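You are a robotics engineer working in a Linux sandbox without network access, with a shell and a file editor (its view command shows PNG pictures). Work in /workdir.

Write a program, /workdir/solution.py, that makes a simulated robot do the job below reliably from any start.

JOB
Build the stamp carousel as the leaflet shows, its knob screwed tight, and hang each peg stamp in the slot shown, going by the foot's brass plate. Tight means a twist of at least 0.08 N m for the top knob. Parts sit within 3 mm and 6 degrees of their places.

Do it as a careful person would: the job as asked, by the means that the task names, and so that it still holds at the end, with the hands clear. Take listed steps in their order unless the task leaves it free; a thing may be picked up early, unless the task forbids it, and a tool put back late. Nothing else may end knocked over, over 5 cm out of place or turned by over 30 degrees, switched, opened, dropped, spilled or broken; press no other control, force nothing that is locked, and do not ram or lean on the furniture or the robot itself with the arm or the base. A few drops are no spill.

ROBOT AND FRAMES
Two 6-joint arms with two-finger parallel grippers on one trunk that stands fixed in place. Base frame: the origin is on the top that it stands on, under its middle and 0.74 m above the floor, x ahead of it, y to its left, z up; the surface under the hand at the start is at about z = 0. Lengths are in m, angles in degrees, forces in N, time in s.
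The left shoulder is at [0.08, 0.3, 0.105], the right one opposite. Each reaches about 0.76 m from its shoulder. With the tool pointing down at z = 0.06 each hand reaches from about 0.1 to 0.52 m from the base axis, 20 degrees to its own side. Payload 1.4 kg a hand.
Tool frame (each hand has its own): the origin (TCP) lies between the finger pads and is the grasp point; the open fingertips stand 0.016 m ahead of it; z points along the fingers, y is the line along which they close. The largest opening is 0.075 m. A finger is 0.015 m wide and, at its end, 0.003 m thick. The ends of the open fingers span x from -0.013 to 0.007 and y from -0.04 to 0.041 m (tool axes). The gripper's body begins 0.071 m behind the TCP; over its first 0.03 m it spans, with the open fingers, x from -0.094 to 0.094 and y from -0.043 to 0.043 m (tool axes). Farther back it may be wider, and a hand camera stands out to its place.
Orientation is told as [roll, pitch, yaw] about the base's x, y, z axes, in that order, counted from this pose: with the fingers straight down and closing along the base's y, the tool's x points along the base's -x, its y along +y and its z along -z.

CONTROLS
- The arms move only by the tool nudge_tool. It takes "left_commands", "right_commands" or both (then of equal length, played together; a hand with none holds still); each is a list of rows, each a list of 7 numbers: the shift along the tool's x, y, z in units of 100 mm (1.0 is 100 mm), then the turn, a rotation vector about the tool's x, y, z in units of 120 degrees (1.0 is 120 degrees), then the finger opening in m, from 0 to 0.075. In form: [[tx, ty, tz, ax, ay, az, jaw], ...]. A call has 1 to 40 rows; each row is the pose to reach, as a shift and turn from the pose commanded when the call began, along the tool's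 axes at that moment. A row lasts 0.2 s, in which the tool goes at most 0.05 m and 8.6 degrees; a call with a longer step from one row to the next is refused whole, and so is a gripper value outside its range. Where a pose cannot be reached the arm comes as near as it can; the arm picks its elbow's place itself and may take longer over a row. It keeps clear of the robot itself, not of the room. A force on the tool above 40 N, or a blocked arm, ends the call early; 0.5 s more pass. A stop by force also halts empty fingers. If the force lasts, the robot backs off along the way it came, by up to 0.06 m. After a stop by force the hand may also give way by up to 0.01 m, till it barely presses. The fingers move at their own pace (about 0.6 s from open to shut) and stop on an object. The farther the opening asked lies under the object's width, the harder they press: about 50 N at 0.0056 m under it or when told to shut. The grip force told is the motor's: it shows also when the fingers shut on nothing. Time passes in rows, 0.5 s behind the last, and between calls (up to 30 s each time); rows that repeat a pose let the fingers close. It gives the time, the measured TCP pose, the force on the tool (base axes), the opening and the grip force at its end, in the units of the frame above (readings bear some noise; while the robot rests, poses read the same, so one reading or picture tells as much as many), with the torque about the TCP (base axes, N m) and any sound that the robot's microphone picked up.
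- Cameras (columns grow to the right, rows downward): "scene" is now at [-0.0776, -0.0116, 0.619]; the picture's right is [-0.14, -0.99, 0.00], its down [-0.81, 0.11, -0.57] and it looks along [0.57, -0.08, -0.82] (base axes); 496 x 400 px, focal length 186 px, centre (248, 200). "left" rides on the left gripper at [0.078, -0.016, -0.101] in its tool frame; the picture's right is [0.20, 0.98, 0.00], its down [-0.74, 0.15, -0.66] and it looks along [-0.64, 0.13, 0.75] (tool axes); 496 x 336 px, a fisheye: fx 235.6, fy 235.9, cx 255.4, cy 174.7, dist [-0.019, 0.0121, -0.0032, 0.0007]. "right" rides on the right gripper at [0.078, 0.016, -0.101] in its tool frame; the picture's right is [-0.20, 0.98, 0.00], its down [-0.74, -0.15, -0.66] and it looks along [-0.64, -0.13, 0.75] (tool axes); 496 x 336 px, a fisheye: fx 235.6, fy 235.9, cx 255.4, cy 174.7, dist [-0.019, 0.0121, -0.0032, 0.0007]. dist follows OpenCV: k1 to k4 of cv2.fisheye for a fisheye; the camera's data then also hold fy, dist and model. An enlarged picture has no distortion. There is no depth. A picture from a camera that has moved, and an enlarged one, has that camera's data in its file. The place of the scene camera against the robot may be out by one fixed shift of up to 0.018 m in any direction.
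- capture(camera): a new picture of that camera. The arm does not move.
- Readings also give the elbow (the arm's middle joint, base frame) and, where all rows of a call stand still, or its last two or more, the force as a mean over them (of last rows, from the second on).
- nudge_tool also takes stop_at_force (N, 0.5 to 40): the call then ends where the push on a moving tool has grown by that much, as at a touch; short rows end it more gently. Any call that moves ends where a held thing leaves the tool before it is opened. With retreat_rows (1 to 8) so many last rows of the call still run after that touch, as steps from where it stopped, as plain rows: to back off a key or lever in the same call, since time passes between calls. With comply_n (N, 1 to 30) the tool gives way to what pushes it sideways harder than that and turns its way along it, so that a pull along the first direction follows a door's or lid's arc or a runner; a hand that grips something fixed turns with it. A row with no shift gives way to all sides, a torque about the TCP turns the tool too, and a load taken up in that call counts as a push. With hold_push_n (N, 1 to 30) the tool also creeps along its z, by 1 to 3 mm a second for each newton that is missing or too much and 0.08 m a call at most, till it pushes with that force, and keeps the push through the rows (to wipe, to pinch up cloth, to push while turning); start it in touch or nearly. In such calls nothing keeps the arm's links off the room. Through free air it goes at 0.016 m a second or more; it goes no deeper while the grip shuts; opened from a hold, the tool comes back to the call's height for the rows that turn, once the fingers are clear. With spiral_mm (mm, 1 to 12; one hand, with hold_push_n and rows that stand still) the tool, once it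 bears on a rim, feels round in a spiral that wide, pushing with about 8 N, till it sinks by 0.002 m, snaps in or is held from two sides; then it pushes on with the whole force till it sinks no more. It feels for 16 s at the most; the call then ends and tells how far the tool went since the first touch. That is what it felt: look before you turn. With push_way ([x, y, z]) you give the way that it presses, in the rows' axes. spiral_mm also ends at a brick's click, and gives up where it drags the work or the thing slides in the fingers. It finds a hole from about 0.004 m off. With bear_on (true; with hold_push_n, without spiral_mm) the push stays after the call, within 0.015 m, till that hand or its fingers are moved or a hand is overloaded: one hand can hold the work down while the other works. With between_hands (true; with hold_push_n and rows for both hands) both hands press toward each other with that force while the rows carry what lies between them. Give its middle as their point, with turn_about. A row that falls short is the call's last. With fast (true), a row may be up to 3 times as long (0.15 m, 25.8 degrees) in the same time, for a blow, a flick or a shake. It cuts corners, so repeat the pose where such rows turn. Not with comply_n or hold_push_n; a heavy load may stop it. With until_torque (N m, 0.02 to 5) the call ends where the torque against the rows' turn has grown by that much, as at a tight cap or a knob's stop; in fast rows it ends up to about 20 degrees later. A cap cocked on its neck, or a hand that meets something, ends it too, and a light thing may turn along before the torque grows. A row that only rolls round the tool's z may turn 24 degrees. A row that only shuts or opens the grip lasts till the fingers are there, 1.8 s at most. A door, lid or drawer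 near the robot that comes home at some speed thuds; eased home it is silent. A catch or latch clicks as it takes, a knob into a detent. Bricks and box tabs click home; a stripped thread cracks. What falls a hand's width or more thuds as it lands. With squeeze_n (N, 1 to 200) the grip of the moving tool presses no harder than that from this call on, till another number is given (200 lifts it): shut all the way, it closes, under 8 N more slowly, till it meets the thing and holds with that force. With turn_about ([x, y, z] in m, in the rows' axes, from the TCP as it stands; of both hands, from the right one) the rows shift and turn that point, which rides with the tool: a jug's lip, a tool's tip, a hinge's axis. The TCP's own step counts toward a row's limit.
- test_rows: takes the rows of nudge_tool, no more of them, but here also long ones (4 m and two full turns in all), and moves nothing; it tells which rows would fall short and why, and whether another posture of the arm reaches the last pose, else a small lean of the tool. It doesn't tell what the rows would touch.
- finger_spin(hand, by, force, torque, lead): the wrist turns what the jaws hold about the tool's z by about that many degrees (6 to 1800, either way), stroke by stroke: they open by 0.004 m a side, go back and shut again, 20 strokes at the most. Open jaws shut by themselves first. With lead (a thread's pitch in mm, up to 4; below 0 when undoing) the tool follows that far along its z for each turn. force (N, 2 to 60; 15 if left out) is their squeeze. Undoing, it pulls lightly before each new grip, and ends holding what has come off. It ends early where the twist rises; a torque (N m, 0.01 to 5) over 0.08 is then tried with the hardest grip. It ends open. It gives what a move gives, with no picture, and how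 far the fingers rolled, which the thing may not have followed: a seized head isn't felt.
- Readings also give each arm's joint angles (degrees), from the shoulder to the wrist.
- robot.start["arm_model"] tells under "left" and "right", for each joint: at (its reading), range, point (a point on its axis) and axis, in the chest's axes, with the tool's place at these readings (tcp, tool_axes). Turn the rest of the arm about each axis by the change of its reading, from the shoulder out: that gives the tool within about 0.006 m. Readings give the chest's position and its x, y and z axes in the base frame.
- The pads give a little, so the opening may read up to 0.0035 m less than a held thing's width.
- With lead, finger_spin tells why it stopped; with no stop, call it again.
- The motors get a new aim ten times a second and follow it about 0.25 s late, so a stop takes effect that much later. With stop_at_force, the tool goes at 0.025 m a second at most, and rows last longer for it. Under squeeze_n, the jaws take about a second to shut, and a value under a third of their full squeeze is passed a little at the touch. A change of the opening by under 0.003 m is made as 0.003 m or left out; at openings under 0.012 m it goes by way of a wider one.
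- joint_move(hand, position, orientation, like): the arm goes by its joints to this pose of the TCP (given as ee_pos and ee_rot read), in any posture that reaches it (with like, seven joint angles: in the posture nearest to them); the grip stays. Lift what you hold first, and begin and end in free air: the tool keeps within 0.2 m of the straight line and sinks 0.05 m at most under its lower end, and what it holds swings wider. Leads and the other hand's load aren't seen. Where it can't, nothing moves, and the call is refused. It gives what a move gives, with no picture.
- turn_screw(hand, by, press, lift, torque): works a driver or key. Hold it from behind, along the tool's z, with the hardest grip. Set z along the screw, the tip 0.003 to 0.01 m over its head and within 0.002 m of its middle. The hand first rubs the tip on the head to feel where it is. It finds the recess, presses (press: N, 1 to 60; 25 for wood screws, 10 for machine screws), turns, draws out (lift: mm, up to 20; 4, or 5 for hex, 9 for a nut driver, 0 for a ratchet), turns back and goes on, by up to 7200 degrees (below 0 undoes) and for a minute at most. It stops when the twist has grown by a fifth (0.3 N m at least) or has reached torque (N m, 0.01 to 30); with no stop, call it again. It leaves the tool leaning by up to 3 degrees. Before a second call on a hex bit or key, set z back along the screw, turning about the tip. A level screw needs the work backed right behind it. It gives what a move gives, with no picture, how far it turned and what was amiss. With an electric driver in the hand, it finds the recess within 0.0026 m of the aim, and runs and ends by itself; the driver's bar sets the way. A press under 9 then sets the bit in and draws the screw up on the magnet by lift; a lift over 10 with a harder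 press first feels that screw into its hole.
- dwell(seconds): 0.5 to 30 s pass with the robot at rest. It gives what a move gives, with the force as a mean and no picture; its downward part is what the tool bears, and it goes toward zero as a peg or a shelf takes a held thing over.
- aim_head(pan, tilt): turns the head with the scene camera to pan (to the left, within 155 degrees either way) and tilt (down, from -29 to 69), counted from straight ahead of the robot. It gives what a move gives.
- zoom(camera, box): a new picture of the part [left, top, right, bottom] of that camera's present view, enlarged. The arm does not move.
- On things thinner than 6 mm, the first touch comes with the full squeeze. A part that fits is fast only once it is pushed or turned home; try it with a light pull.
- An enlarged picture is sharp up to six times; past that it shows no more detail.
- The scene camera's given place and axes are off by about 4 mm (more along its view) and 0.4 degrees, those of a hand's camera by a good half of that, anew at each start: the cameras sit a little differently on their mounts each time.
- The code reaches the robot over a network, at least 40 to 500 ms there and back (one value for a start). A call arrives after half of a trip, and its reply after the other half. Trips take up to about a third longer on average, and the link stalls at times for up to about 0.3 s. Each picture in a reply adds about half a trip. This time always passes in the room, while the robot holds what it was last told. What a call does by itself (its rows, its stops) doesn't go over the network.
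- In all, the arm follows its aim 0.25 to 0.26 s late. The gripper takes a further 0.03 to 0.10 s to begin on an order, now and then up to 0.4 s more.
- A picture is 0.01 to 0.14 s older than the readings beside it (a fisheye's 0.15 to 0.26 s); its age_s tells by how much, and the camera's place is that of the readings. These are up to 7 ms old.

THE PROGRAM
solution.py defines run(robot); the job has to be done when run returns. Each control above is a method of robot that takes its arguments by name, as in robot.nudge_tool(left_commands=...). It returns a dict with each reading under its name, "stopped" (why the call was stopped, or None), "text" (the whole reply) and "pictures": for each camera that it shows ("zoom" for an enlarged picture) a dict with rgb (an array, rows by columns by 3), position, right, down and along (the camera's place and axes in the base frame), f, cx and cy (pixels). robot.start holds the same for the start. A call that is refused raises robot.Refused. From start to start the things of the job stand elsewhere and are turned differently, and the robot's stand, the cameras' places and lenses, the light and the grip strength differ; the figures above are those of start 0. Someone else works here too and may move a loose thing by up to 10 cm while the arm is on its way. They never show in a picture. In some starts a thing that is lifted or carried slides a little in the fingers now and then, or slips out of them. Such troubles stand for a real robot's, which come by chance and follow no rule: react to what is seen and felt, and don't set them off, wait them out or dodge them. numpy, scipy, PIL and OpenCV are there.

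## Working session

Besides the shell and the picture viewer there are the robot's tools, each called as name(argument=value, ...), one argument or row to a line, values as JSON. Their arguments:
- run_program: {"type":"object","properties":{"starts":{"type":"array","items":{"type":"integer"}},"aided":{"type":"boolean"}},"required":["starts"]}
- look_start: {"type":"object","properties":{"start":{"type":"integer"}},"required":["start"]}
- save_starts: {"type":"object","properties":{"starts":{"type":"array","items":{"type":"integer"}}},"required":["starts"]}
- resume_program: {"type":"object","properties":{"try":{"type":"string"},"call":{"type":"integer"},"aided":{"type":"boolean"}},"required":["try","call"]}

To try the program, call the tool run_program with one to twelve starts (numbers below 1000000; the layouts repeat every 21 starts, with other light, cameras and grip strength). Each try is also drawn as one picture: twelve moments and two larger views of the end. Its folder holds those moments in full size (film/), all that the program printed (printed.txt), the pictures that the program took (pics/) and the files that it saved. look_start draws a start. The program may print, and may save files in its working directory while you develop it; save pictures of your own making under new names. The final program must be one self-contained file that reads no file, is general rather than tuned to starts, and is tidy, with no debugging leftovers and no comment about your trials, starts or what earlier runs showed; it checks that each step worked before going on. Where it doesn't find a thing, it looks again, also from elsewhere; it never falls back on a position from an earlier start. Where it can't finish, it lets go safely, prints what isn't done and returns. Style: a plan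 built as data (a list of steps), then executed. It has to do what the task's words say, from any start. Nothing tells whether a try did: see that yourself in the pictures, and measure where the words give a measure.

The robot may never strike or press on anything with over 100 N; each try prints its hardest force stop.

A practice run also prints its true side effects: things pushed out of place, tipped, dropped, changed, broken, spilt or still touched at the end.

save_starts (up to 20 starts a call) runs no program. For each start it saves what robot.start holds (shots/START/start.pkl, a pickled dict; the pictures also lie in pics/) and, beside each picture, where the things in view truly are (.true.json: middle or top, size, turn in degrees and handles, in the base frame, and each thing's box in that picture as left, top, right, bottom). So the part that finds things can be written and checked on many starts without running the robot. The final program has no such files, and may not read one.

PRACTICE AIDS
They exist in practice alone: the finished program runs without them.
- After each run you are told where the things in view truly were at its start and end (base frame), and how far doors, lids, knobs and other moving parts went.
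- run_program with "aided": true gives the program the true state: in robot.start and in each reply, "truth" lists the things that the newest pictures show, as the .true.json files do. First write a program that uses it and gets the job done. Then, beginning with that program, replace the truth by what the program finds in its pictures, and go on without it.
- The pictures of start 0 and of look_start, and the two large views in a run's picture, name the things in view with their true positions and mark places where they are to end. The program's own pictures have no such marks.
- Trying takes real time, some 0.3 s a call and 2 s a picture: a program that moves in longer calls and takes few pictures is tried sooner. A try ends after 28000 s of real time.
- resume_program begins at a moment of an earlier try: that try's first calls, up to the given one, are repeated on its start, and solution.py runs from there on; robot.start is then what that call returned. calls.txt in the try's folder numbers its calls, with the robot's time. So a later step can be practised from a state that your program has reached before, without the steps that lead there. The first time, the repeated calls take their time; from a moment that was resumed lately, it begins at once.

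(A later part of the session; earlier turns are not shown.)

run_program(
  starts=[43,44,45,46,47,48,49,50,51,52,53,54],
)

```text
start 43: the program ran to its end; ended at 1036 s after 595 calls; force stops 2, the hardest at 45 N; side effects: rack small brown on the floor; picture: runs/036_start43/film.png
truly, at the start (base frame, m): carousel foot middle [0.331, 0.022, 0.073], turned -82.0 degrees; brass collar middle [0.482, 0.215, 0.004], turned -162.0 degrees; spindle sleeve middle [0.403, 0.204, 0.018], turned -167.0 degrees; large slotted wheel middle [0.418, -0.216, 0.009], turned -98.0 degrees; spindle sleeve middle [0.491, 0.016, 0.018], turned 146.0 degrees; small slotted wheel middle [0.14, -0.038, 0.009], turned -107.0 degrees; brass collar middle [0.418, 0.247, 0.004], turned -168.0 degrees; large red peg stamp middle [0.221, 0.101, 0.027], turned -159.0 degrees; large orange peg stamp middle [0.328, 0.24, 0.027], turned -179.0 degrees; large yellow peg stamp middle [0.214, 0.264, 0.027], turned 170.0 degrees; large green peg stamp middle [0.343, 0.141, 0.027], turned -176.0 degrees; large teal peg stamp middle [0.167, 0.071, 0.027], turned 167.0 degrees; large blue peg stamp middle [0.336, 0.189, 0.027], turned 169.0 degrees; large purple peg stamp middle [0.216, 0.208, 0.027], turned 150.0 degrees; large pink peg stamp middle [0.284, 0.158, 0.027], turned 171.0 degrees; small white peg stamp middle [0.281, -0.207, 0.024], turned 171.0 degrees
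truly, at the end (base frame, m): carousel foot middle [0.209, 0.218, 0.073], turned 17.0 degrees; brass collar middle [0.208, 0.218, 0.132], turned -156.0 degrees; spindle sleeve middle [0.209, 0.218, 0.092], turned -122.0 degrees; large slotted wheel middle [0.209, 0.218, 0.065], turned 16.0 degrees; spindle sleeve middle [0.208, 0.218, 0.038], turned -139.0 degrees; small slotted wheel middle [0.209, 0.218, 0.119], turned 17.0 degrees; brass collar middle [0.208, 0.218, 0.016], turned 149.0 degrees; large red peg stamp middle [0.252, 0.165, 0.053], turned -90.0 degrees; large orange peg stamp middle [0.447, 0.112, 0.012], turned 23.0 degrees; large yellow peg stamp middle [0.462, 0.198, 0.012], turned 31.0 degrees; large green peg stamp middle [0.216, 0.287, 0.053], turned -63.0 degrees; large blue peg stamp middle [0.125, 0.173, 0.012], turned 167.0 degrees; large purple peg stamp middle [0.152, 0.172, 0.018], turned 103.0 degrees; large pink peg stamp middle [0.184, 0.041, 0.012], turned 160.0 degrees; small white peg stamp middle [0.257, 0.13, 0.009], turned 86.0 degrees; small black peg stamp middle [0.299, 0.245, 0.009], turned -19.0 degrees
the knob: the knob has missed the stud
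the knob: the hand has met something
the knob: the hand has met something
the knob: the hand has met something
the knob: the knob has missed the stud
the knob: the hand has met something
the knob: the hand has met something
the knob: the hand has met something
the knob: the hand has met something
the knob: the hand has met something
the knob: the hand has met something
the knob: the hand has met something
clearing the hands: the hand has met something
clearing the hands: the hand has met something
clearing the hands: the hand has met something
clearing the hands: stopped in row 5 (left hand): the force on the tool passed its limit at 40 N (the readings are from after the stop); the commanded pose is now the measured one
clearing the hands: the hand has met something
clearing the hands: stopped in row 8 (left hand): the force on the tool passed its limit at 45 N (the readings are from after the stop); the commanded pose is now the measured one
clearing the hands: knob has slipped out of the fingers
Not done: the knob

start 44: the program ran to its end; ended at 1166 s after 639 calls; force stops 0; side effects: none; picture: runs/036_start44/film.png
truly, at the start (base frame, m): carousel foot middle [0.349, 0.012, 0.073], turned -84.0 degrees; brass collar middle [0.488, 0.283, 0.004], turned 179.0 degrees; spindle sleeve middle [0.485, 0.1, 0.018], turned 168.0 degrees; large slotted wheel middle [0.405, -0.22, 0.009], turned -91.0 degrees; spindle sleeve middle [0.441, 0.042, 0.018], turned -170.0 degrees; small slotted wheel middle [0.144, -0.004, 0.009], turned -114.0 degrees; brass collar middle [0.407, 0.212, 0.004], turned 171.0 degrees; large red peg stamp middle [0.223, 0.12, 0.027], turned -170.0 degrees; large orange peg stamp middle [0.378, 0.269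, 0.027], turned 166.0 degrees; large yellow peg stamp middle [0.261, 0.288, 0.027], turned 149.0 degrees; large green peg stamp middle [0.329, 0.134, 0.027], turned -163.0 degrees; large teal peg stamp middle [0.278, 0.166, 0.027], turned -177.0 degrees; large blue peg stamp middle [0.319, 0.225, 0.027], turned 157.0 degrees; large purple peg stamp middle [0.159, 0.129, 0.027], turned -149.0 degrees; large pink peg stamp middle [0.319, 0.304, 0.027], turned 176.0 degrees; small white peg stamp middle [0.271, -0.231, 0.024], turned 159.0 degrees
truly, at the end (base frame, m): carousel foot middle [0.349, 0.012, 0.073], turned -84.0 degrees; brass collar middle [0.349, 0.012, 0.132], turned 64.0 degrees; spindle sleeve middle [0.349, 0.012, 0.092], turned 133.0 degrees; large slotted wheel middle [0.349, 0.012, 0.065], turned -83.0 degrees; small slotted wheel middle [0.349, 0.012, 0.119], turned -174.0 degrees; large red peg stamp middle [0.292, -0.021, 0.053], turned 150.0 degrees; large orange peg stamp middle [0.331, -0.051, 0.053], turned 79.0 degrees; large yellow peg stamp middle [0.38, -0.046, 0.053], turned 27.0 degrees; large green peg stamp middle [0.412, -0.006, 0.053], turned -139.0 degrees; large blue peg stamp middle [0.366, 0.075, 0.053], turned 72.0 degrees; large purple peg stamp middle [0.317, 0.069, 0.053], turned -168.0 degrees; large pink peg stamp middle [0.286, 0.03, 0.053], turned 69.0 degrees; small white peg stamp middle [0.311, 0.008, 0.109], turned 154.0 degrees; small black peg stamp middle [0.353, -0.025, 0.109], turned -160.0 degrees; small grey peg stamp middle [0.386, 0.016, 0.109], turned -76.0 degrees; small brown peg stamp middle [0.345, 0.049, 0.109], turned 156.0 degrees
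the upper sleeve: sleeve2 needs a second look
the small black stamp: black has slipped out of the fingers
The carousel is built.

start 45: the program ran to its end; ended at 1025 s after 596 calls; force stops 0; side effects: none; picture: runs/036_start45/film.png
truly, at the start (base frame, m): carousel foot middle [0.34, 0.037, 0.073], turned -91.0 degrees; brass collar middle [0.497, 0.301, 0.004], turned 155.0 degrees; spindle sleeve middle [0.415, 0.201, 0.018], turned -160.0 degrees; large slotted wheel middle [0.419, -0.228, 0.009], turned -90.0 degrees; spindle sleeve middle [0.498, 0.11, 0.018], turned 154.0 degrees; small slotted wheel middle [0.171, 0.001, 0.009], turned -73.0 degrees; brass collar middle [0.467, 0.173, 0.004], turned -169.0 degrees; large red peg stamp middle [0.167, 0.112, 0.027], turned -165.0 degrees; large orange peg stamp middle [0.265, 0.173, 0.027], turned 179.0 degrees; large yellow peg stamp middle [0.223, 0.298, 0.027], turned 163.0 degrees; large green peg stamp middle [0.445, 0.014, 0.027], turned 171.0 degrees; large teal peg stamp middle [0.218, 0.132, 0.027], turned 168.0 degrees; large blue peg stamp middle [0.364, 0.224, 0.027], turned 164.0 degrees; large purple peg stamp middle [0.356, 0.133, 0.027], turned 176.0 degrees; large pink peg stamp middle [0.427, 0.278, 0.027], turned -177.0 degrees; small white peg stamp middle [0.25, -0.161, 0.024], turned -174.0 degrees
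truly, at the end (base frame, m): carousel foot middle [0.34, 0.037, 0.073], turned -91.0 degrees; brass collar middle [0.34, 0.037, 0.132], turned 74.0 degrees; large slotted wheel middle [0.341, 0.038, 0.065], turned -91.0 degrees; small slotted wheel middle [0.341, 0.037, 0.119], turned -92.0 degrees; large red peg stamp middle [0.28, 0.013, 0.053], turned 136.0 degrees; large orange peg stamp middle [0.315, -0.022, 0.053], turned 176.0 degrees; large yellow peg stamp middle [0.366, -0.023, 0.053], turned 64.0 degrees; large green peg stamp middle [0.401, 0.011, 0.053], turned 159.0 degrees; large teal peg stamp middle [0.402, 0.062, 0.053], turned -161.0 degrees; large blue peg stamp middle [0.367, 0.097, 0.053], turned 71.0 degrees; large purple peg stamp middle [0.317, 0.098, 0.053], turned -141.0 degrees; large pink peg stamp middle [0.281, 0.064, 0.053], turned 160.0 degrees; small white peg stamp middle [0.304, 0.038, 0.109], turned -106.0 degrees; small black peg stamp middle [0.339, 0.0, 0.109], turned -68.0 degrees; small grey peg stamp middle [0.378, 0.036, 0.109], turned -103.0 degrees; small brown peg stamp middle [0.342, 0.074, 0.109], turned -109.0 degrees
The carousel is built.

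start 46: the program ran to its end; ended at 1015 s after 570 calls; force stops 0; side effects: none; picture: runs/036_start46/film.png
truly, at the start (base frame, m): carousel foot middle [0.325, 0.025, 0.073], turned -86.0 degrees; brass collar middle [0.478, 0.172, 0.004], turned 171.0 degrees; spindle sleeve middle [0.371, 0.136, 0.018], turned -178.0 degrees; large slotted wheel middle [0.42, -0.197, 0.009], turned -90.0 degrees; spindle sleeve middle [0.499, -0.027, 0.018], turned -145.0 degrees; small slotted wheel middle [0.162, -0.057, 0.009], turned -119.0 degrees; brass collar middle [0.444, 0.233, 0.004], turned 150.0 degrees; large red peg stamp middle [0.212, 0.076, 0.027], turned 154.0 degrees; large orange peg stamp middle [0.208, 0.14, 0.027], turned 165.0 degrees; large yellow peg stamp middle [0.207, 0.255, 0.027], turned -155.0 degrees; large green peg stamp middle [0.462, 0.049, 0.027], turned 146.0 degrees; large teal peg stamp middle [0.264, 0.149, 0.027], turned -176.0 degrees; large blue peg stamp middle [0.356, 0.192, 0.027], turned 179.0 degrees; large purple peg stamp middle [0.284, 0.214, 0.027], turned 147.0 degrees; large pink peg stamp middle [0.335, 0.29, 0.027], turned 161.0 degrees; small white peg stamp middle [0.249, -0.161, 0.024], turned -156.0 degrees
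truly, at the end (base frame, m): carousel foot middle [0.325, 0.025, 0.073], turned -86.0 degrees; large slotted wheel middle [0.325, 0.025, 0.065], turned -86.0 degrees; small slotted wheel middle [0.325, 0.025, 0.119], turned -86.0 degrees; brass collar middle [0.325, 0.025, 0.132], turned 115.0 degrees; large red peg stamp middle [0.267, -0.005, 0.053], turned 110.0 degrees; large orange peg stamp middle [0.304, -0.037, 0.053], turned 166.0 degrees; large yellow peg stamp middle [0.355, -0.033, 0.053], turned 131.0 degrees; large green peg stamp middle [0.387, 0.005, 0.053], turned 167.0 degrees; large teal peg stamp middle [0.384, 0.054, 0.053], turned -139.0 degrees; large blue peg stamp middle [0.345, 0.087, 0.053], turned 101.0 degrees; large purple peg stamp middle [0.296, 0.083, 0.053], turned 103.0 degrees; large pink peg stamp middle [0.263, 0.046, 0.053], turned 72.0 degrees; small white peg stamp middle [0.288, 0.022, 0.109], turned 178.0 degrees; small black peg stamp middle [0.328, -0.012, 0.109], turned -109.0 degrees; small grey peg stamp middle [0.363, 0.028, 0.109], turned -164.0 degrees; small brown peg stamp middle [0.323, 0.063, 0.109], turned -61.0 degrees
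The carousel is built.

start 47: the program ran to its end; ended at 1049 s after 610 calls; force stops 0; side effects: none; picture: runs/036_start47/film.png
truly, at the start (base frame, m): carousel foot middle [0.326, 0.022, 0.073], turned -84.0 degrees; brass collar middle [0.461, 0.22, 0.004], turned -179.0 degrees; spindle sleeve middle [0.427, 0.17, 0.018], turned 175.0 degrees; large slotted wheel middle [0.425, -0.188, 0.009], turned -95.0 degrees; spindle sleeve middle [0.492, 0.007, 0.018], turned 157.0 degrees; small slotted wheel middle [0.167, -0.051, 0.009], turned -99.0 degrees; brass collar middle [0.391, 0.243, 0.004], turned -146.0 degrees; large red peg stamp middle [0.204, 0.071, 0.027], turned 145.0 degrees; large orange peg stamp middle [0.259, 0.191, 0.027], turned -153.0 degrees; large yellow peg stamp middle [0.171, 0.176, 0.027], turned -177.0 degrees; large green peg stamp middle [0.344, 0.125, 0.027], turned -174.0 degrees; large teal peg stamp middle [0.249, 0.14, 0.027], turned -176.0 degrees; large blue peg stamp middle [0.338, 0.232, 0.027], turned 160.0 degrees; large purple peg stamp middle [0.341, 0.179, 0.027], turned -161.0 degrees; large pink peg stamp middle [0.229, 0.298, 0.027], turned 155.0 degrees; small white peg stamp middle [0.218, -0.151, 0.024], turned -172.0 degrees
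truly, at the end (base frame, m): carousel foot middle [0.326, 0.021, 0.073], turned -84.0 degrees; brass collar middle [0.326, 0.021, 0.132], turned 158.0 degrees; large slotted wheel middle [0.326, 0.021, 0.065], turned -84.0 degrees; small slotted wheel middle [0.326, 0.022, 0.119], turned -84.0 degrees; large red peg stamp middle [0.269, -0.009, 0.053], turned 104.0 degrees; large orange peg stamp middle [0.307, -0.041, 0.053], turned 150.0 degrees; large yellow peg stamp middle [0.358, -0.036, 0.053], turned -158.0 degrees; large green peg stamp middle [0.389, 0.003, 0.053], turned -80.0 degrees; large teal peg stamp middle [0.384, 0.052, 0.053], turned -137.0 degrees; large blue peg stamp middle [0.345, 0.084, 0.053], turned 64.0 degrees; large purple peg stamp middle [0.296, 0.079, 0.053], turned 158.0 degrees; large pink peg stamp middle [0.264, 0.041, 0.053], turned 68.0 degrees; small white peg stamp middle [0.289, 0.017, 0.109], turned -177.0 degrees; small black peg stamp middle [0.33, -0.016, 0.109], turned -119.0 degrees; small grey peg stamp middle [0.363, 0.026, 0.109], turned -127.0 degrees; small brown peg stamp middle [0.322, 0.059, 0.109], turned 161.0 degrees
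the lower sleeve: sleeve2 sticks on the spindle
The carousel is built.

start 48: the program ran to its end; ended at 1210 s after 577 calls; force stops 0; side effects: none; picture: runs/036_start48/film.png
truly, at the start (base frame, m): carousel foot middle [0.32, 0.022, 0.073], turned -101.0 degrees; brass collar middle [0.462, 0.242, 0.004], turned -169.0 degrees; spindle sleeve middle [0.436, 0.138, 0.018], turned 166.0 degrees; large slotted wheel middle [0.414, -0.198, 0.009], turned -87.0 degrees; spindle sleeve middle [0.497, 0.005, 0.018], turned 162.0 degrees; small slotted wheel middle [0.156, 0.004, 0.009], turned -77.0 degrees; brass collar middle [0.397, 0.262, 0.004], turned 173.0 degrees; large red peg stamp middle [0.253, 0.18, 0.027], turned -150.0 degrees; large orange peg stamp middle [0.389, 0.215, 0.027], turned -175.0 degrees; large yellow peg stamp middle [0.199, 0.257, 0.027], turned -151.0 degrees; large green peg stamp middle [0.346, 0.122, 0.027], turned 167.0 degrees; large teal peg stamp middle [0.196, 0.11, 0.027], turned -171.0 degrees; large blue peg stamp middle [0.332, 0.189, 0.027], turned -143.0 degrees; large purple peg stamp middle [0.145, 0.135, 0.027], turned 164.0 degrees; large pink peg stamp middle [0.286, 0.28, 0.027], turned -163.0 degrees; small white peg stamp middle [0.168, -0.197, 0.024], turned 163.0 degrees
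truly, at the end (base frame, m): carousel foot middle [0.32, 0.022, 0.073], turned -101.0 degrees; brass collar middle [0.32, 0.021, 0.132], turned 140.0 degrees; large slotted wheel middle [0.32, 0.022, 0.065], turned -101.0 degrees; small slotted wheel middle [0.32, 0.021, 0.119], turned -11.0 degrees; large red peg stamp middle [0.256, 0.01, 0.053], turned -110.0 degrees; large orange peg stamp middle [0.284, -0.033, 0.053], turned 91.0 degrees; large yellow peg stamp middle [0.333, -0.042, 0.053], turned 120.0 degrees; large green peg stamp middle [0.375, -0.014, 0.053], turned -116.0 degrees; large teal peg stamp middle [0.384, 0.034, 0.053], turned -140.0 degrees; large blue peg stamp middle [0.356, 0.076, 0.053], turned -97.0 degrees; large purple peg stamp middle [0.307, 0.086, 0.053], turned 126.0 degrees; large pink peg stamp middle [0.266, 0.058, 0.053], turned 164.0 degrees; small white peg stamp middle [0.283, 0.029, 0.109], turned -128.0 degrees; small black peg stamp middle [0.312, -0.015, 0.109], turned -60.0 degrees; small grey peg stamp middle [0.356, 0.013, 0.109], turned -154.0 degrees; small brown peg stamp middle [0.327, 0.058, 0.109], turned 146.0 degrees
The carousel is built.

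start 49: the program ran to its end; ended at 988 s after 583 calls; force stops 0; side effects: none; picture: runs/036_start49/film.png
truly, at the start (base frame, m): carousel foot middle [0.297, 0.026, 0.073], turned -76.0 degrees; brass collar middle [0.486, 0.19, 0.004], turned 165.0 degrees; spindle sleeve middle [0.416, 0.141, 0.018], turned 174.0 degrees; large slotted wheel middle [0.417, -0.175, 0.009], turned -96.0 degrees; spindle sleeve middle [0.506, 0.049, 0.018], turned -159.0 degrees; small slotted wheel middle [0.231, -0.129, 0.009], turned -83.0 degrees; brass collar middle [0.435, 0.227, 0.004], turned -150.0 degrees; large red peg stamp middle [0.176, 0.141, 0.027], turned 146.0 degrees; large orange peg stamp middle [0.25, 0.179, 0.027], turned 156.0 degrees; large yellow peg stamp middle [0.156, 0.199, 0.027], turned 175.0 degrees; large green peg stamp middle [0.339, 0.132, 0.027], turned -177.0 degrees; large teal peg stamp middle [0.403, 0.048, 0.027], turned 177.0 degrees; large blue peg stamp middle [0.317, 0.224, 0.027], turned -163.0 degrees; large purple peg stamp middle [0.23, 0.259, 0.027], turned 164.0 degrees; large pink peg stamp middle [0.317, 0.28, 0.027], turned -176.0 degrees; small white peg stamp middle [0.171, -0.22, 0.024], turned 154.0 degrees
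truly, at the end (base frame, m): carousel foot middle [0.296, 0.026, 0.073], turned -76.0 degrees; brass collar middle [0.297, 0.025, 0.132], turned 152.0 degrees; large slotted wheel middle [0.297, 0.026, 0.065], turned -76.0 degrees; small slotted wheel middle [0.297, 0.026, 0.119], turned -76.0 degrees; large red peg stamp middle [0.244, -0.013, 0.053], turned 113.0 degrees; large orange peg stamp middle [0.288, -0.039, 0.053], turned 106.0 degrees; large yellow peg stamp middle [0.336, -0.027, 0.053], turned 141.0 degrees; large green peg stamp middle [0.361, 0.016, 0.053], turned -114.0 degrees; large blue peg stamp middle [0.306, 0.09, 0.053], turned 110.0 degrees; large purple peg stamp middle [0.258, 0.078, 0.053], turned 102.0 degrees; large pink peg stamp middle [0.232, 0.035, 0.053], turned 156.0 degrees; small white peg stamp middle [0.261, 0.016, 0.109], turned 178.0 degrees; small black peg stamp middle [0.306, -0.01, 0.109], turned -58.0 degrees; small grey peg stamp middle [0.333, 0.035, 0.109], turned -121.0 degrees; small brown peg stamp middle [0.288, 0.062, 0.109], turned -59.0 degrees; top knob middle [0.296, 0.026, 0.148], turned -116.0 degrees
The carousel is built.

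start 50: the program ran to its end; ended at 980 s after 589 calls; force stops 0; side effects: none; picture: runs/036_start50/film.png
truly, at the start (base frame, m): carousel foot middle [0.353, 0.012, 0.073], turned -90.0 degrees; brass collar middle [0.496, 0.29, 0.004], turned -152.0 degrees; spindle sleeve middle [0.374, 0.12, 0.018], turned -159.0 degrees; large slotted wheel middle [0.423, -0.201, 0.009], turned -98.0 degrees; spindle sleeve middle [0.371, 0.169, 0.018], turned -178.0 degrees; small slotted wheel middle [0.193, -0.058, 0.009], turned -77.0 degrees; brass collar middle [0.476, 0.181, 0.004], turned 160.0 degrees; large red peg stamp middle [0.211, 0.194, 0.027], turned 176.0 degrees; large orange peg stamp middle [0.356, 0.249, 0.027], turned 169.0 degrees; large yellow peg stamp middle [0.15, 0.164, 0.027], turned 150.0 degrees; large green peg stamp middle [0.22, 0.082, 0.027], turned 143.0 degrees; large teal peg stamp middle [0.274, 0.187, 0.027], turned 155.0 degrees; large blue peg stamp middle [0.208, 0.142, 0.027], turned -179.0 degrees; large purple peg stamp middle [0.253, 0.282, 0.027], turned -142.0 degrees; large pink peg stamp middle [0.409, 0.213, 0.027], turned -161.0 degrees; small white peg stamp middle [0.267, -0.176, 0.024], turned 177.0 degrees
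truly, at the end (base frame, m): carousel foot middle [0.353, 0.012, 0.073], turned -90.0 degrees; brass collar middle [0.353, 0.011, 0.132], turned 139.0 degrees; large slotted wheel middle [0.353, 0.011, 0.065], turned -90.0 degrees; spindle sleeve middle [0.353, 0.011, 0.092], turned 161.0 degrees; small slotted wheel middle [0.353, 0.011, 0.119], turned -90.0 degrees; large red peg stamp middle [0.292, -0.013, 0.053], turned -162.0 degrees; large orange peg stamp middle [0.328, -0.049, 0.053], turned 74.0 degrees; large yellow peg stamp middle [0.377, -0.049, 0.053], turned -178.0 degrees; large green peg stamp middle [0.413, -0.014, 0.053], turned 80.0 degrees; large teal peg stamp middle [0.414, 0.035, 0.053], turned 177.0 degrees; large blue peg stamp middle [0.378, 0.072, 0.053], turned 129.0 degrees; large purple peg stamp middle [0.328, 0.072, 0.053], turned 135.0 degrees; large pink peg stamp middle [0.293, 0.037, 0.053], turned -173.0 degrees; small white peg stamp middle [0.315, 0.011, 0.109], turned 160.0 degrees; small black peg stamp middle [0.352, -0.026, 0.109], turned -143.0 degrees; small grey peg stamp middle [0.39, 0.011, 0.109], turned -171.0 degrees
The carousel is built.

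start 51: the program ran to its end; ended at 987 s after 588 calls; force stops 0; side effects: none; picture: runs/036_start51/film.png
truly, at the start (base frame, m): carousel foot middle [0.356, 0.018, 0.073], turned -83.0 degrees; brass collar middle [0.43, 0.275, 0.004], turned 162.0 degrees; spindle sleeve middle [0.487, 0.062, 0.018], turned -152.0 degrees; large slotted wheel middle [0.41, -0.208, 0.009], turned -87.0 degrees; spindle sleeve middle [0.424, 0.167, 0.018], turned -180.0 degrees; small slotted wheel middle [0.162, -0.046, 0.009], turned -95.0 degrees; brass collar middle [0.48, 0.174, 0.004], turned -178.0 degrees; large red peg stamp middle [0.212, 0.082, 0.027], turned -160.0 degrees; large orange peg stamp middle [0.372, 0.237, 0.027], turned 169.0 degrees; large yellow peg stamp middle [0.183, 0.301, 0.027], turned 166.0 degrees; large green peg stamp middle [0.373, 0.123, 0.027], turned -170.0 degrees; large teal peg stamp middle [0.26, 0.082, 0.027], turned -174.0 degrees; large blue peg stamp middle [0.233, 0.145, 0.027], turned -168.0 degrees; large purple peg stamp middle [0.29, 0.138, 0.027], turned 172.0 degrees; large pink peg stamp middle [0.263, 0.194, 0.027], turned 172.0 degrees; small white peg stamp middle [0.272, -0.158, 0.024], turned -165.0 degrees
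truly, at the end (base frame, m): carousel foot middle [0.355, 0.018, 0.073], turned -82.0 degrees; brass collar middle [0.356, 0.018, 0.132], turned 121.0 degrees; large slotted wheel middle [0.356, 0.018, 0.065], turned 9.0 degrees; spindle sleeve middle [0.356, 0.018, 0.092], turned 154.0 degrees; small slotted wheel middle [0.356, 0.017, 0.119], turned -82.0 degrees; large red peg stamp middle [0.3, -0.017, 0.053], turned 161.0 degrees; large orange peg stamp middle [0.341, -0.046, 0.053], turned 95.0 degrees; large yellow peg stamp middle [0.39, -0.038, 0.053], turned 96.0 degrees; large green peg stamp middle [0.419, 0.003, 0.053], turned -83.0 degrees; large blue peg stamp middle [0.37, 0.081, 0.053], turned 139.0 degrees; large purple peg stamp middle [0.322, 0.074, 0.053], turned 145.0 degrees; large pink peg stamp middle [0.292, 0.034, 0.053], turned -172.0 degrees; small white peg stamp middle [0.319, 0.012, 0.109], turned 174.0 degrees; small black peg stamp middle [0.361, -0.02, 0.109], turned -87.0 degrees; small grey peg stamp middle [0.393, 0.022, 0.109], turned 170.0 degrees; small brown peg stamp middle [0.351, 0.054, 0.109], turned 151.0 degrees
The carousel is built.

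start 52: the program ran to its end; ended at 1369 s after 646 calls; force stops 0; side effects: none; picture: runs/036_start52/film.png
truly, at the start (base frame, m): carousel foot middle [0.316, 0.014, 0.073], turned -82.0 degrees; brass collar middle [0.471, 0.193, 0.004], turned -172.0 degrees; spindle sleeve middle [0.394, 0.187, 0.018], turned -172.0 degrees; large slotted wheel middle [0.418, -0.178, 0.009], turned -86.0 degrees; spindle sleeve middle [0.346, 0.189, 0.018], turned -179.0 degrees; small slotted wheel middle [0.169, -0.058, 0.009], turned -108.0 degrees; brass collar middle [0.423, 0.237, 0.004], turned -153.0 degrees; large red peg stamp middle [0.154, 0.118, 0.027], turned 177.0 degrees; large orange peg stamp middle [0.336, 0.234, 0.027], turned -174.0 degrees; large yellow peg stamp middle [0.173, 0.215, 0.027], turned -163.0 degrees; large green peg stamp middle [0.358, 0.13, 0.027], turned 149.0 degrees; large teal peg stamp middle [0.252, 0.115, 0.027], turned -156.0 degrees; large blue peg stamp middle [0.198, 0.057, 0.027], turned -172.0 degrees; large purple peg stamp middle [0.227, 0.251, 0.027], turned 162.0 degrees; large pink peg stamp middle [0.237, 0.171, 0.027], turned -145.0 degrees; small white peg stamp middle [0.266, -0.216, 0.024], turned 168.0 degrees
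truly, at the end (base frame, m): carousel foot middle [0.316, 0.014, 0.073], turned -82.0 degrees; large slotted wheel middle [0.317, 0.014, 0.065], turned -82.0 degrees; small slotted wheel middle [0.317, 0.014, 0.119], turned -82.0 degrees; brass collar middle [0.317, 0.015, 0.132], turned 176.0 degrees; large red peg stamp middle [0.26, -0.02, 0.053], turned 128.0 degrees; large orange peg stamp middle [0.301, -0.049, 0.053], turned 122.0 degrees; large yellow peg stamp middle [0.35, -0.042, 0.053], turned 147.0 degrees; large green peg stamp middle [0.38, -0.002, 0.053], turned 174.0 degrees; large blue peg stamp middle [0.333, 0.078, 0.053], turned 41.0 degrees; large purple peg stamp middle [0.283, 0.07, 0.053], turned 92.0 degrees; large pink peg stamp middle [0.253, 0.03, 0.053], turned -130.0 degrees; small white peg stamp middle [0.28, 0.009, 0.109], turned 167.0 degrees; small black peg stamp middle [0.321, -0.023, 0.109], turned -106.0 degrees; small grey peg stamp middle [0.354, 0.02, 0.109], turned -150.0 degrees; small brown peg stamp middle [0.312, 0.052, 0.109], turned -91.0 degrees; top knob middle [0.316, 0.014, 0.148], turned -155.0 degrees
the lower sleeve: sleeve2 sticks on the spindle
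the large blue stamp: blue not found in its place
The carousel is built.

start 53: the program ran to its end; ended at 1003 s after 578 calls; force stops 0; side effects: none; picture: runs/036_start53/film.png
truly, at the start (base frame, m): carousel foot middle [0.324, 0.019, 0.073], turned -85.0 degrees; brass collar middle [0.486, 0.295, 0.004], turned -159.0 degrees; spindle sleeve middle [0.395, 0.214, 0.018], turned 167.0 degrees; large slotted wheel middle [0.415, -0.18, 0.009], turned -91.0 degrees; spindle sleeve middle [0.445, 0.147, 0.018], turned 175.0 degrees; small slotted wheel middle [0.179, -0.018, 0.009], turned -89.0 degrees; brass collar middle [0.468, 0.217, 0.004], turned 171.0 degrees; large red peg stamp middle [0.185, 0.128, 0.027], turned 177.0 degrees; large orange peg stamp middle [0.264, 0.179, 0.027], turned -173.0 degrees; large yellow peg stamp middle [0.198, 0.245, 0.027], turned -154.0 degrees; large green peg stamp middle [0.343, 0.138, 0.027], turned -176.0 degrees; large teal peg stamp middle [0.268, 0.133, 0.027], turned -170.0 degrees; large blue peg stamp middle [0.317, 0.206, 0.027], turned -171.0 degrees; large purple peg stamp middle [0.135, 0.199, 0.027], turned 163.0 degrees; large pink peg stamp middle [0.39, 0.282, 0.027], turned 176.0 degrees; small white peg stamp middle [0.296, -0.174, 0.024], turned 149.0 degrees
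truly, at the end (base frame, m): carousel foot middle [0.324, 0.018, 0.073], turned -85.0 degrees; brass collar middle [0.324, 0.018, 0.132], turned 36.0 degrees; large slotted wheel middle [0.324, 0.018, 0.065], turned -84.0 degrees; small slotted wheel middle [0.324, 0.018, 0.119], turned -85.0 degrees; large red peg stamp middle [0.267, -0.013, 0.053], turned 134.0 degrees; large orange peg stamp middle [0.306, -0.045, 0.053], turned 129.0 degrees; large yellow peg stamp middle [0.356, -0.039, 0.053], turned 144.0 degrees; large green peg stamp middle [0.387, -0.001, 0.053], turned -153.0 degrees; large teal peg stamp middle [0.382, 0.049, 0.053], turned -132.0 degrees; large blue peg stamp middle [0.343, 0.081, 0.053], turned 102.0 degrees; large purple peg stamp middle [0.293, 0.076, 0.053], turned 131.0 degrees; large pink peg stamp middle [0.262, 0.038, 0.053], turned 149.0 degrees; small white peg stamp middle [0.287, 0.014, 0.109], turned 124.0 degrees; small black peg stamp middle [0.328, -0.019, 0.109], turned -88.0 degrees; small grey peg stamp middle [0.361, 0.022, 0.109], turned 49.0 degrees; small brown peg stamp middle [0.32, 0.055, 0.109], turned -63.0 degrees
The carousel is built.

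start 54: the program ran to its end; ended at 1280 s after 639 calls; force stops 0; side effects: none; picture: runs/036_start54/film.png
truly, at the start (base frame, m): carousel foot middle [0.31, 0.017, 0.073], turned -104.0 degrees; brass collar middle [0.466, 0.282, 0.004], turned 157.0 degrees; spindle sleeve middle [0.43, 0.189, 0.018], turned 156.0 degrees; large slotted wheel middle [0.424, -0.181, 0.009], turned -87.0 degrees; spindle sleeve middle [0.42, 0.088, 0.018], turned 177.0 degrees; small slotted wheel middle [0.214, -0.132, 0.009], turned -98.0 degrees; brass collar middle [0.383, 0.238, 0.004], turned 177.0 degrees; large red peg stamp middle [0.184, 0.113, 0.027], turned 159.0 degrees; large orange peg stamp middle [0.274, 0.181, 0.027], turned 164.0 degrees; large yellow peg stamp middle [0.158, 0.264, 0.027], turned -145.0 degrees; large green peg stamp middle [0.338, 0.126, 0.027], turned -168.0 degrees; large teal peg stamp middle [0.173, 0.047, 0.027], turned 176.0 degrees; large blue peg stamp middle [0.352, 0.189, 0.027], turned 177.0 degrees; large purple peg stamp middle [0.212, 0.192, 0.027], turned 169.0 degrees; large pink peg stamp middle [0.297, 0.294, 0.027], turned -162.0 degrees; small white peg stamp middle [0.267, -0.233, 0.024], turned -173.0 degrees
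truly, at the end (base frame, m): carousel foot middle [0.31, 0.017, 0.073], turned -104.0 degrees; brass collar middle [0.31, 0.017, 0.132], turned 102.0 degrees; large slotted wheel middle [0.31, 0.018, 0.065], turned -14.0 degrees; small slotted wheel middle [0.31, 0.017, 0.119], turned -105.0 degrees; large red peg stamp middle [0.246, 0.008, 0.053], turned -134.0 degrees; large orange peg stamp middle [0.272, -0.035, 0.053], turned 87.0 degrees; large yellow peg stamp middle [0.32, -0.047, 0.053], turned 123.0 degrees; large green peg stamp middle [0.363, -0.02, 0.053], turned -114.0 degrees; large teal peg stamp middle [0.375, 0.027, 0.053], turned -135.0 degrees; large blue peg stamp middle [0.349, 0.07, 0.053], turned 90.0 degrees; large purple peg stamp middle [0.301, 0.082, 0.053], turned 165.0 degrees; large pink peg stamp middle [0.258, 0.056, 0.053], turned -73.0 degrees; small white peg stamp middle [0.274, 0.027, 0.109], turned -167.0 degrees; small black peg stamp middle [0.3, -0.019, 0.109], turned -97.0 degrees; small grey peg stamp middle [0.346, 0.008, 0.109], turned -166.0 degrees; small brown peg stamp middle [0.32, 0.053, 0.109], turned -122.0 degrees
the large purple stamp: purple has slipped out of the fingers
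the large pink stamp: pink has slipped out of the fingers
The carousel is built.
```

```bash
cd /workdir && ls runs | tail -14 && grep -n "CHECKPOINT\|PRINT\|=====" runs/036_start43/dev.txt | tail -40
```

```text
034_start24
035_start24
036_start43
036_start44
036_start45
036_start46
036_start47
036_start48
036_start49
036_start50
036_start51
036_start52
036_start53
036_start54
329:CHECKPOINT 306 the large yellow stamp
333:CHECKPOINT 309 the inspection
334:===== sleeve1 left tilt 28 spin 340 cost 0.7/0.0 at [398.  205.9   0. ] out [0. 0. 0.]
359:CHECKPOINT 333 the upper sleeve
360:===== swheel left tilt 28 spin 200 cost 0.9/0.0 at [136.1 -37.    0. ] out [0. 0. 0.]
386:CHECKPOINT 358 the small wheel
387:===== white right tilt 22 spin 20 cost 4.3/0.0 at [ 277.7 -205.8    0. ] out [0. 0. 0.]
409:CHECKPOINT 379 the small white stamp
410:===== black right tilt 22 spin 350 cost 4.4/0.0 at [ 241.1 -264.2    0. ] out [0. 0. 0.]
431:CHECKPOINT 399 the small black stamp
432:===== brown left tilt 36 spin 250 cost 6.5/1.2 at [ 142.1 -231.6    0. ] out [0. 0. 0.]
457:CHECKPOINT 423 the small brown stamp
458:===== grey right tilt 30 spin 340 cost 7.9/0.2 at [ 279.8 -328.7    0. ] out [0. 0. 0.]
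480:CHECKPOINT 444 the small grey stamp
484:CHECKPOINT 447 the inspection
485:===== collar2 left tilt 28 spin 0 cost 3.3/0.0 at [477.6 217.7   0. ] out [0. 0. 0.]
510:CHECKPOINT 471 the upper collar
511:===== knob left tilt 34 spin 320 cost 3.5/2.8 at [369.5 289.8   0. ] out [0. 0. 0.]
529:PRINT the knob: the knob has missed the stud
531:PRINT the knob: the hand has met something
533:PRINT the knob: the hand has met something
535:PRINT the knob: the hand has met something
549:PRINT the knob: the knob has missed the stud
552:PRINT the knob: the hand has met something
555:PRINT the knob: the hand has met something
558:PRINT the knob: the hand has met something
561:PRINT the knob: the hand has met something
564:PRINT the knob: the hand has met something
566:PRINT the knob: the hand has met something
568:PRINT the knob: the hand has met something
570:CHECKPOINT 517 the knob
572:PRINT clearing the hands: the hand has met something
574:PRINT clearing the hands: the hand has met something
578:PRINT clearing the hands: the hand has met something
581:PRINT clearing the hands: stopped in row 5 (left hand): the force on the tool passed its limit at 40 N (the readings are from after the stop); the commanded pose is now the measured one
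584:PRINT clearing the hands: the hand has met something
587:PRINT clearing the hands: stopped in row 8 (left hand): the force on the tool passed its limit at 45 N (the readings are from after the stop); the commanded pose is now the measured one
590:PRINT clearing the hands: knob has slipped out of the fingers
667:CHECKPOINT 595 clearing the hands
668:PRINT Not done: the knob
```

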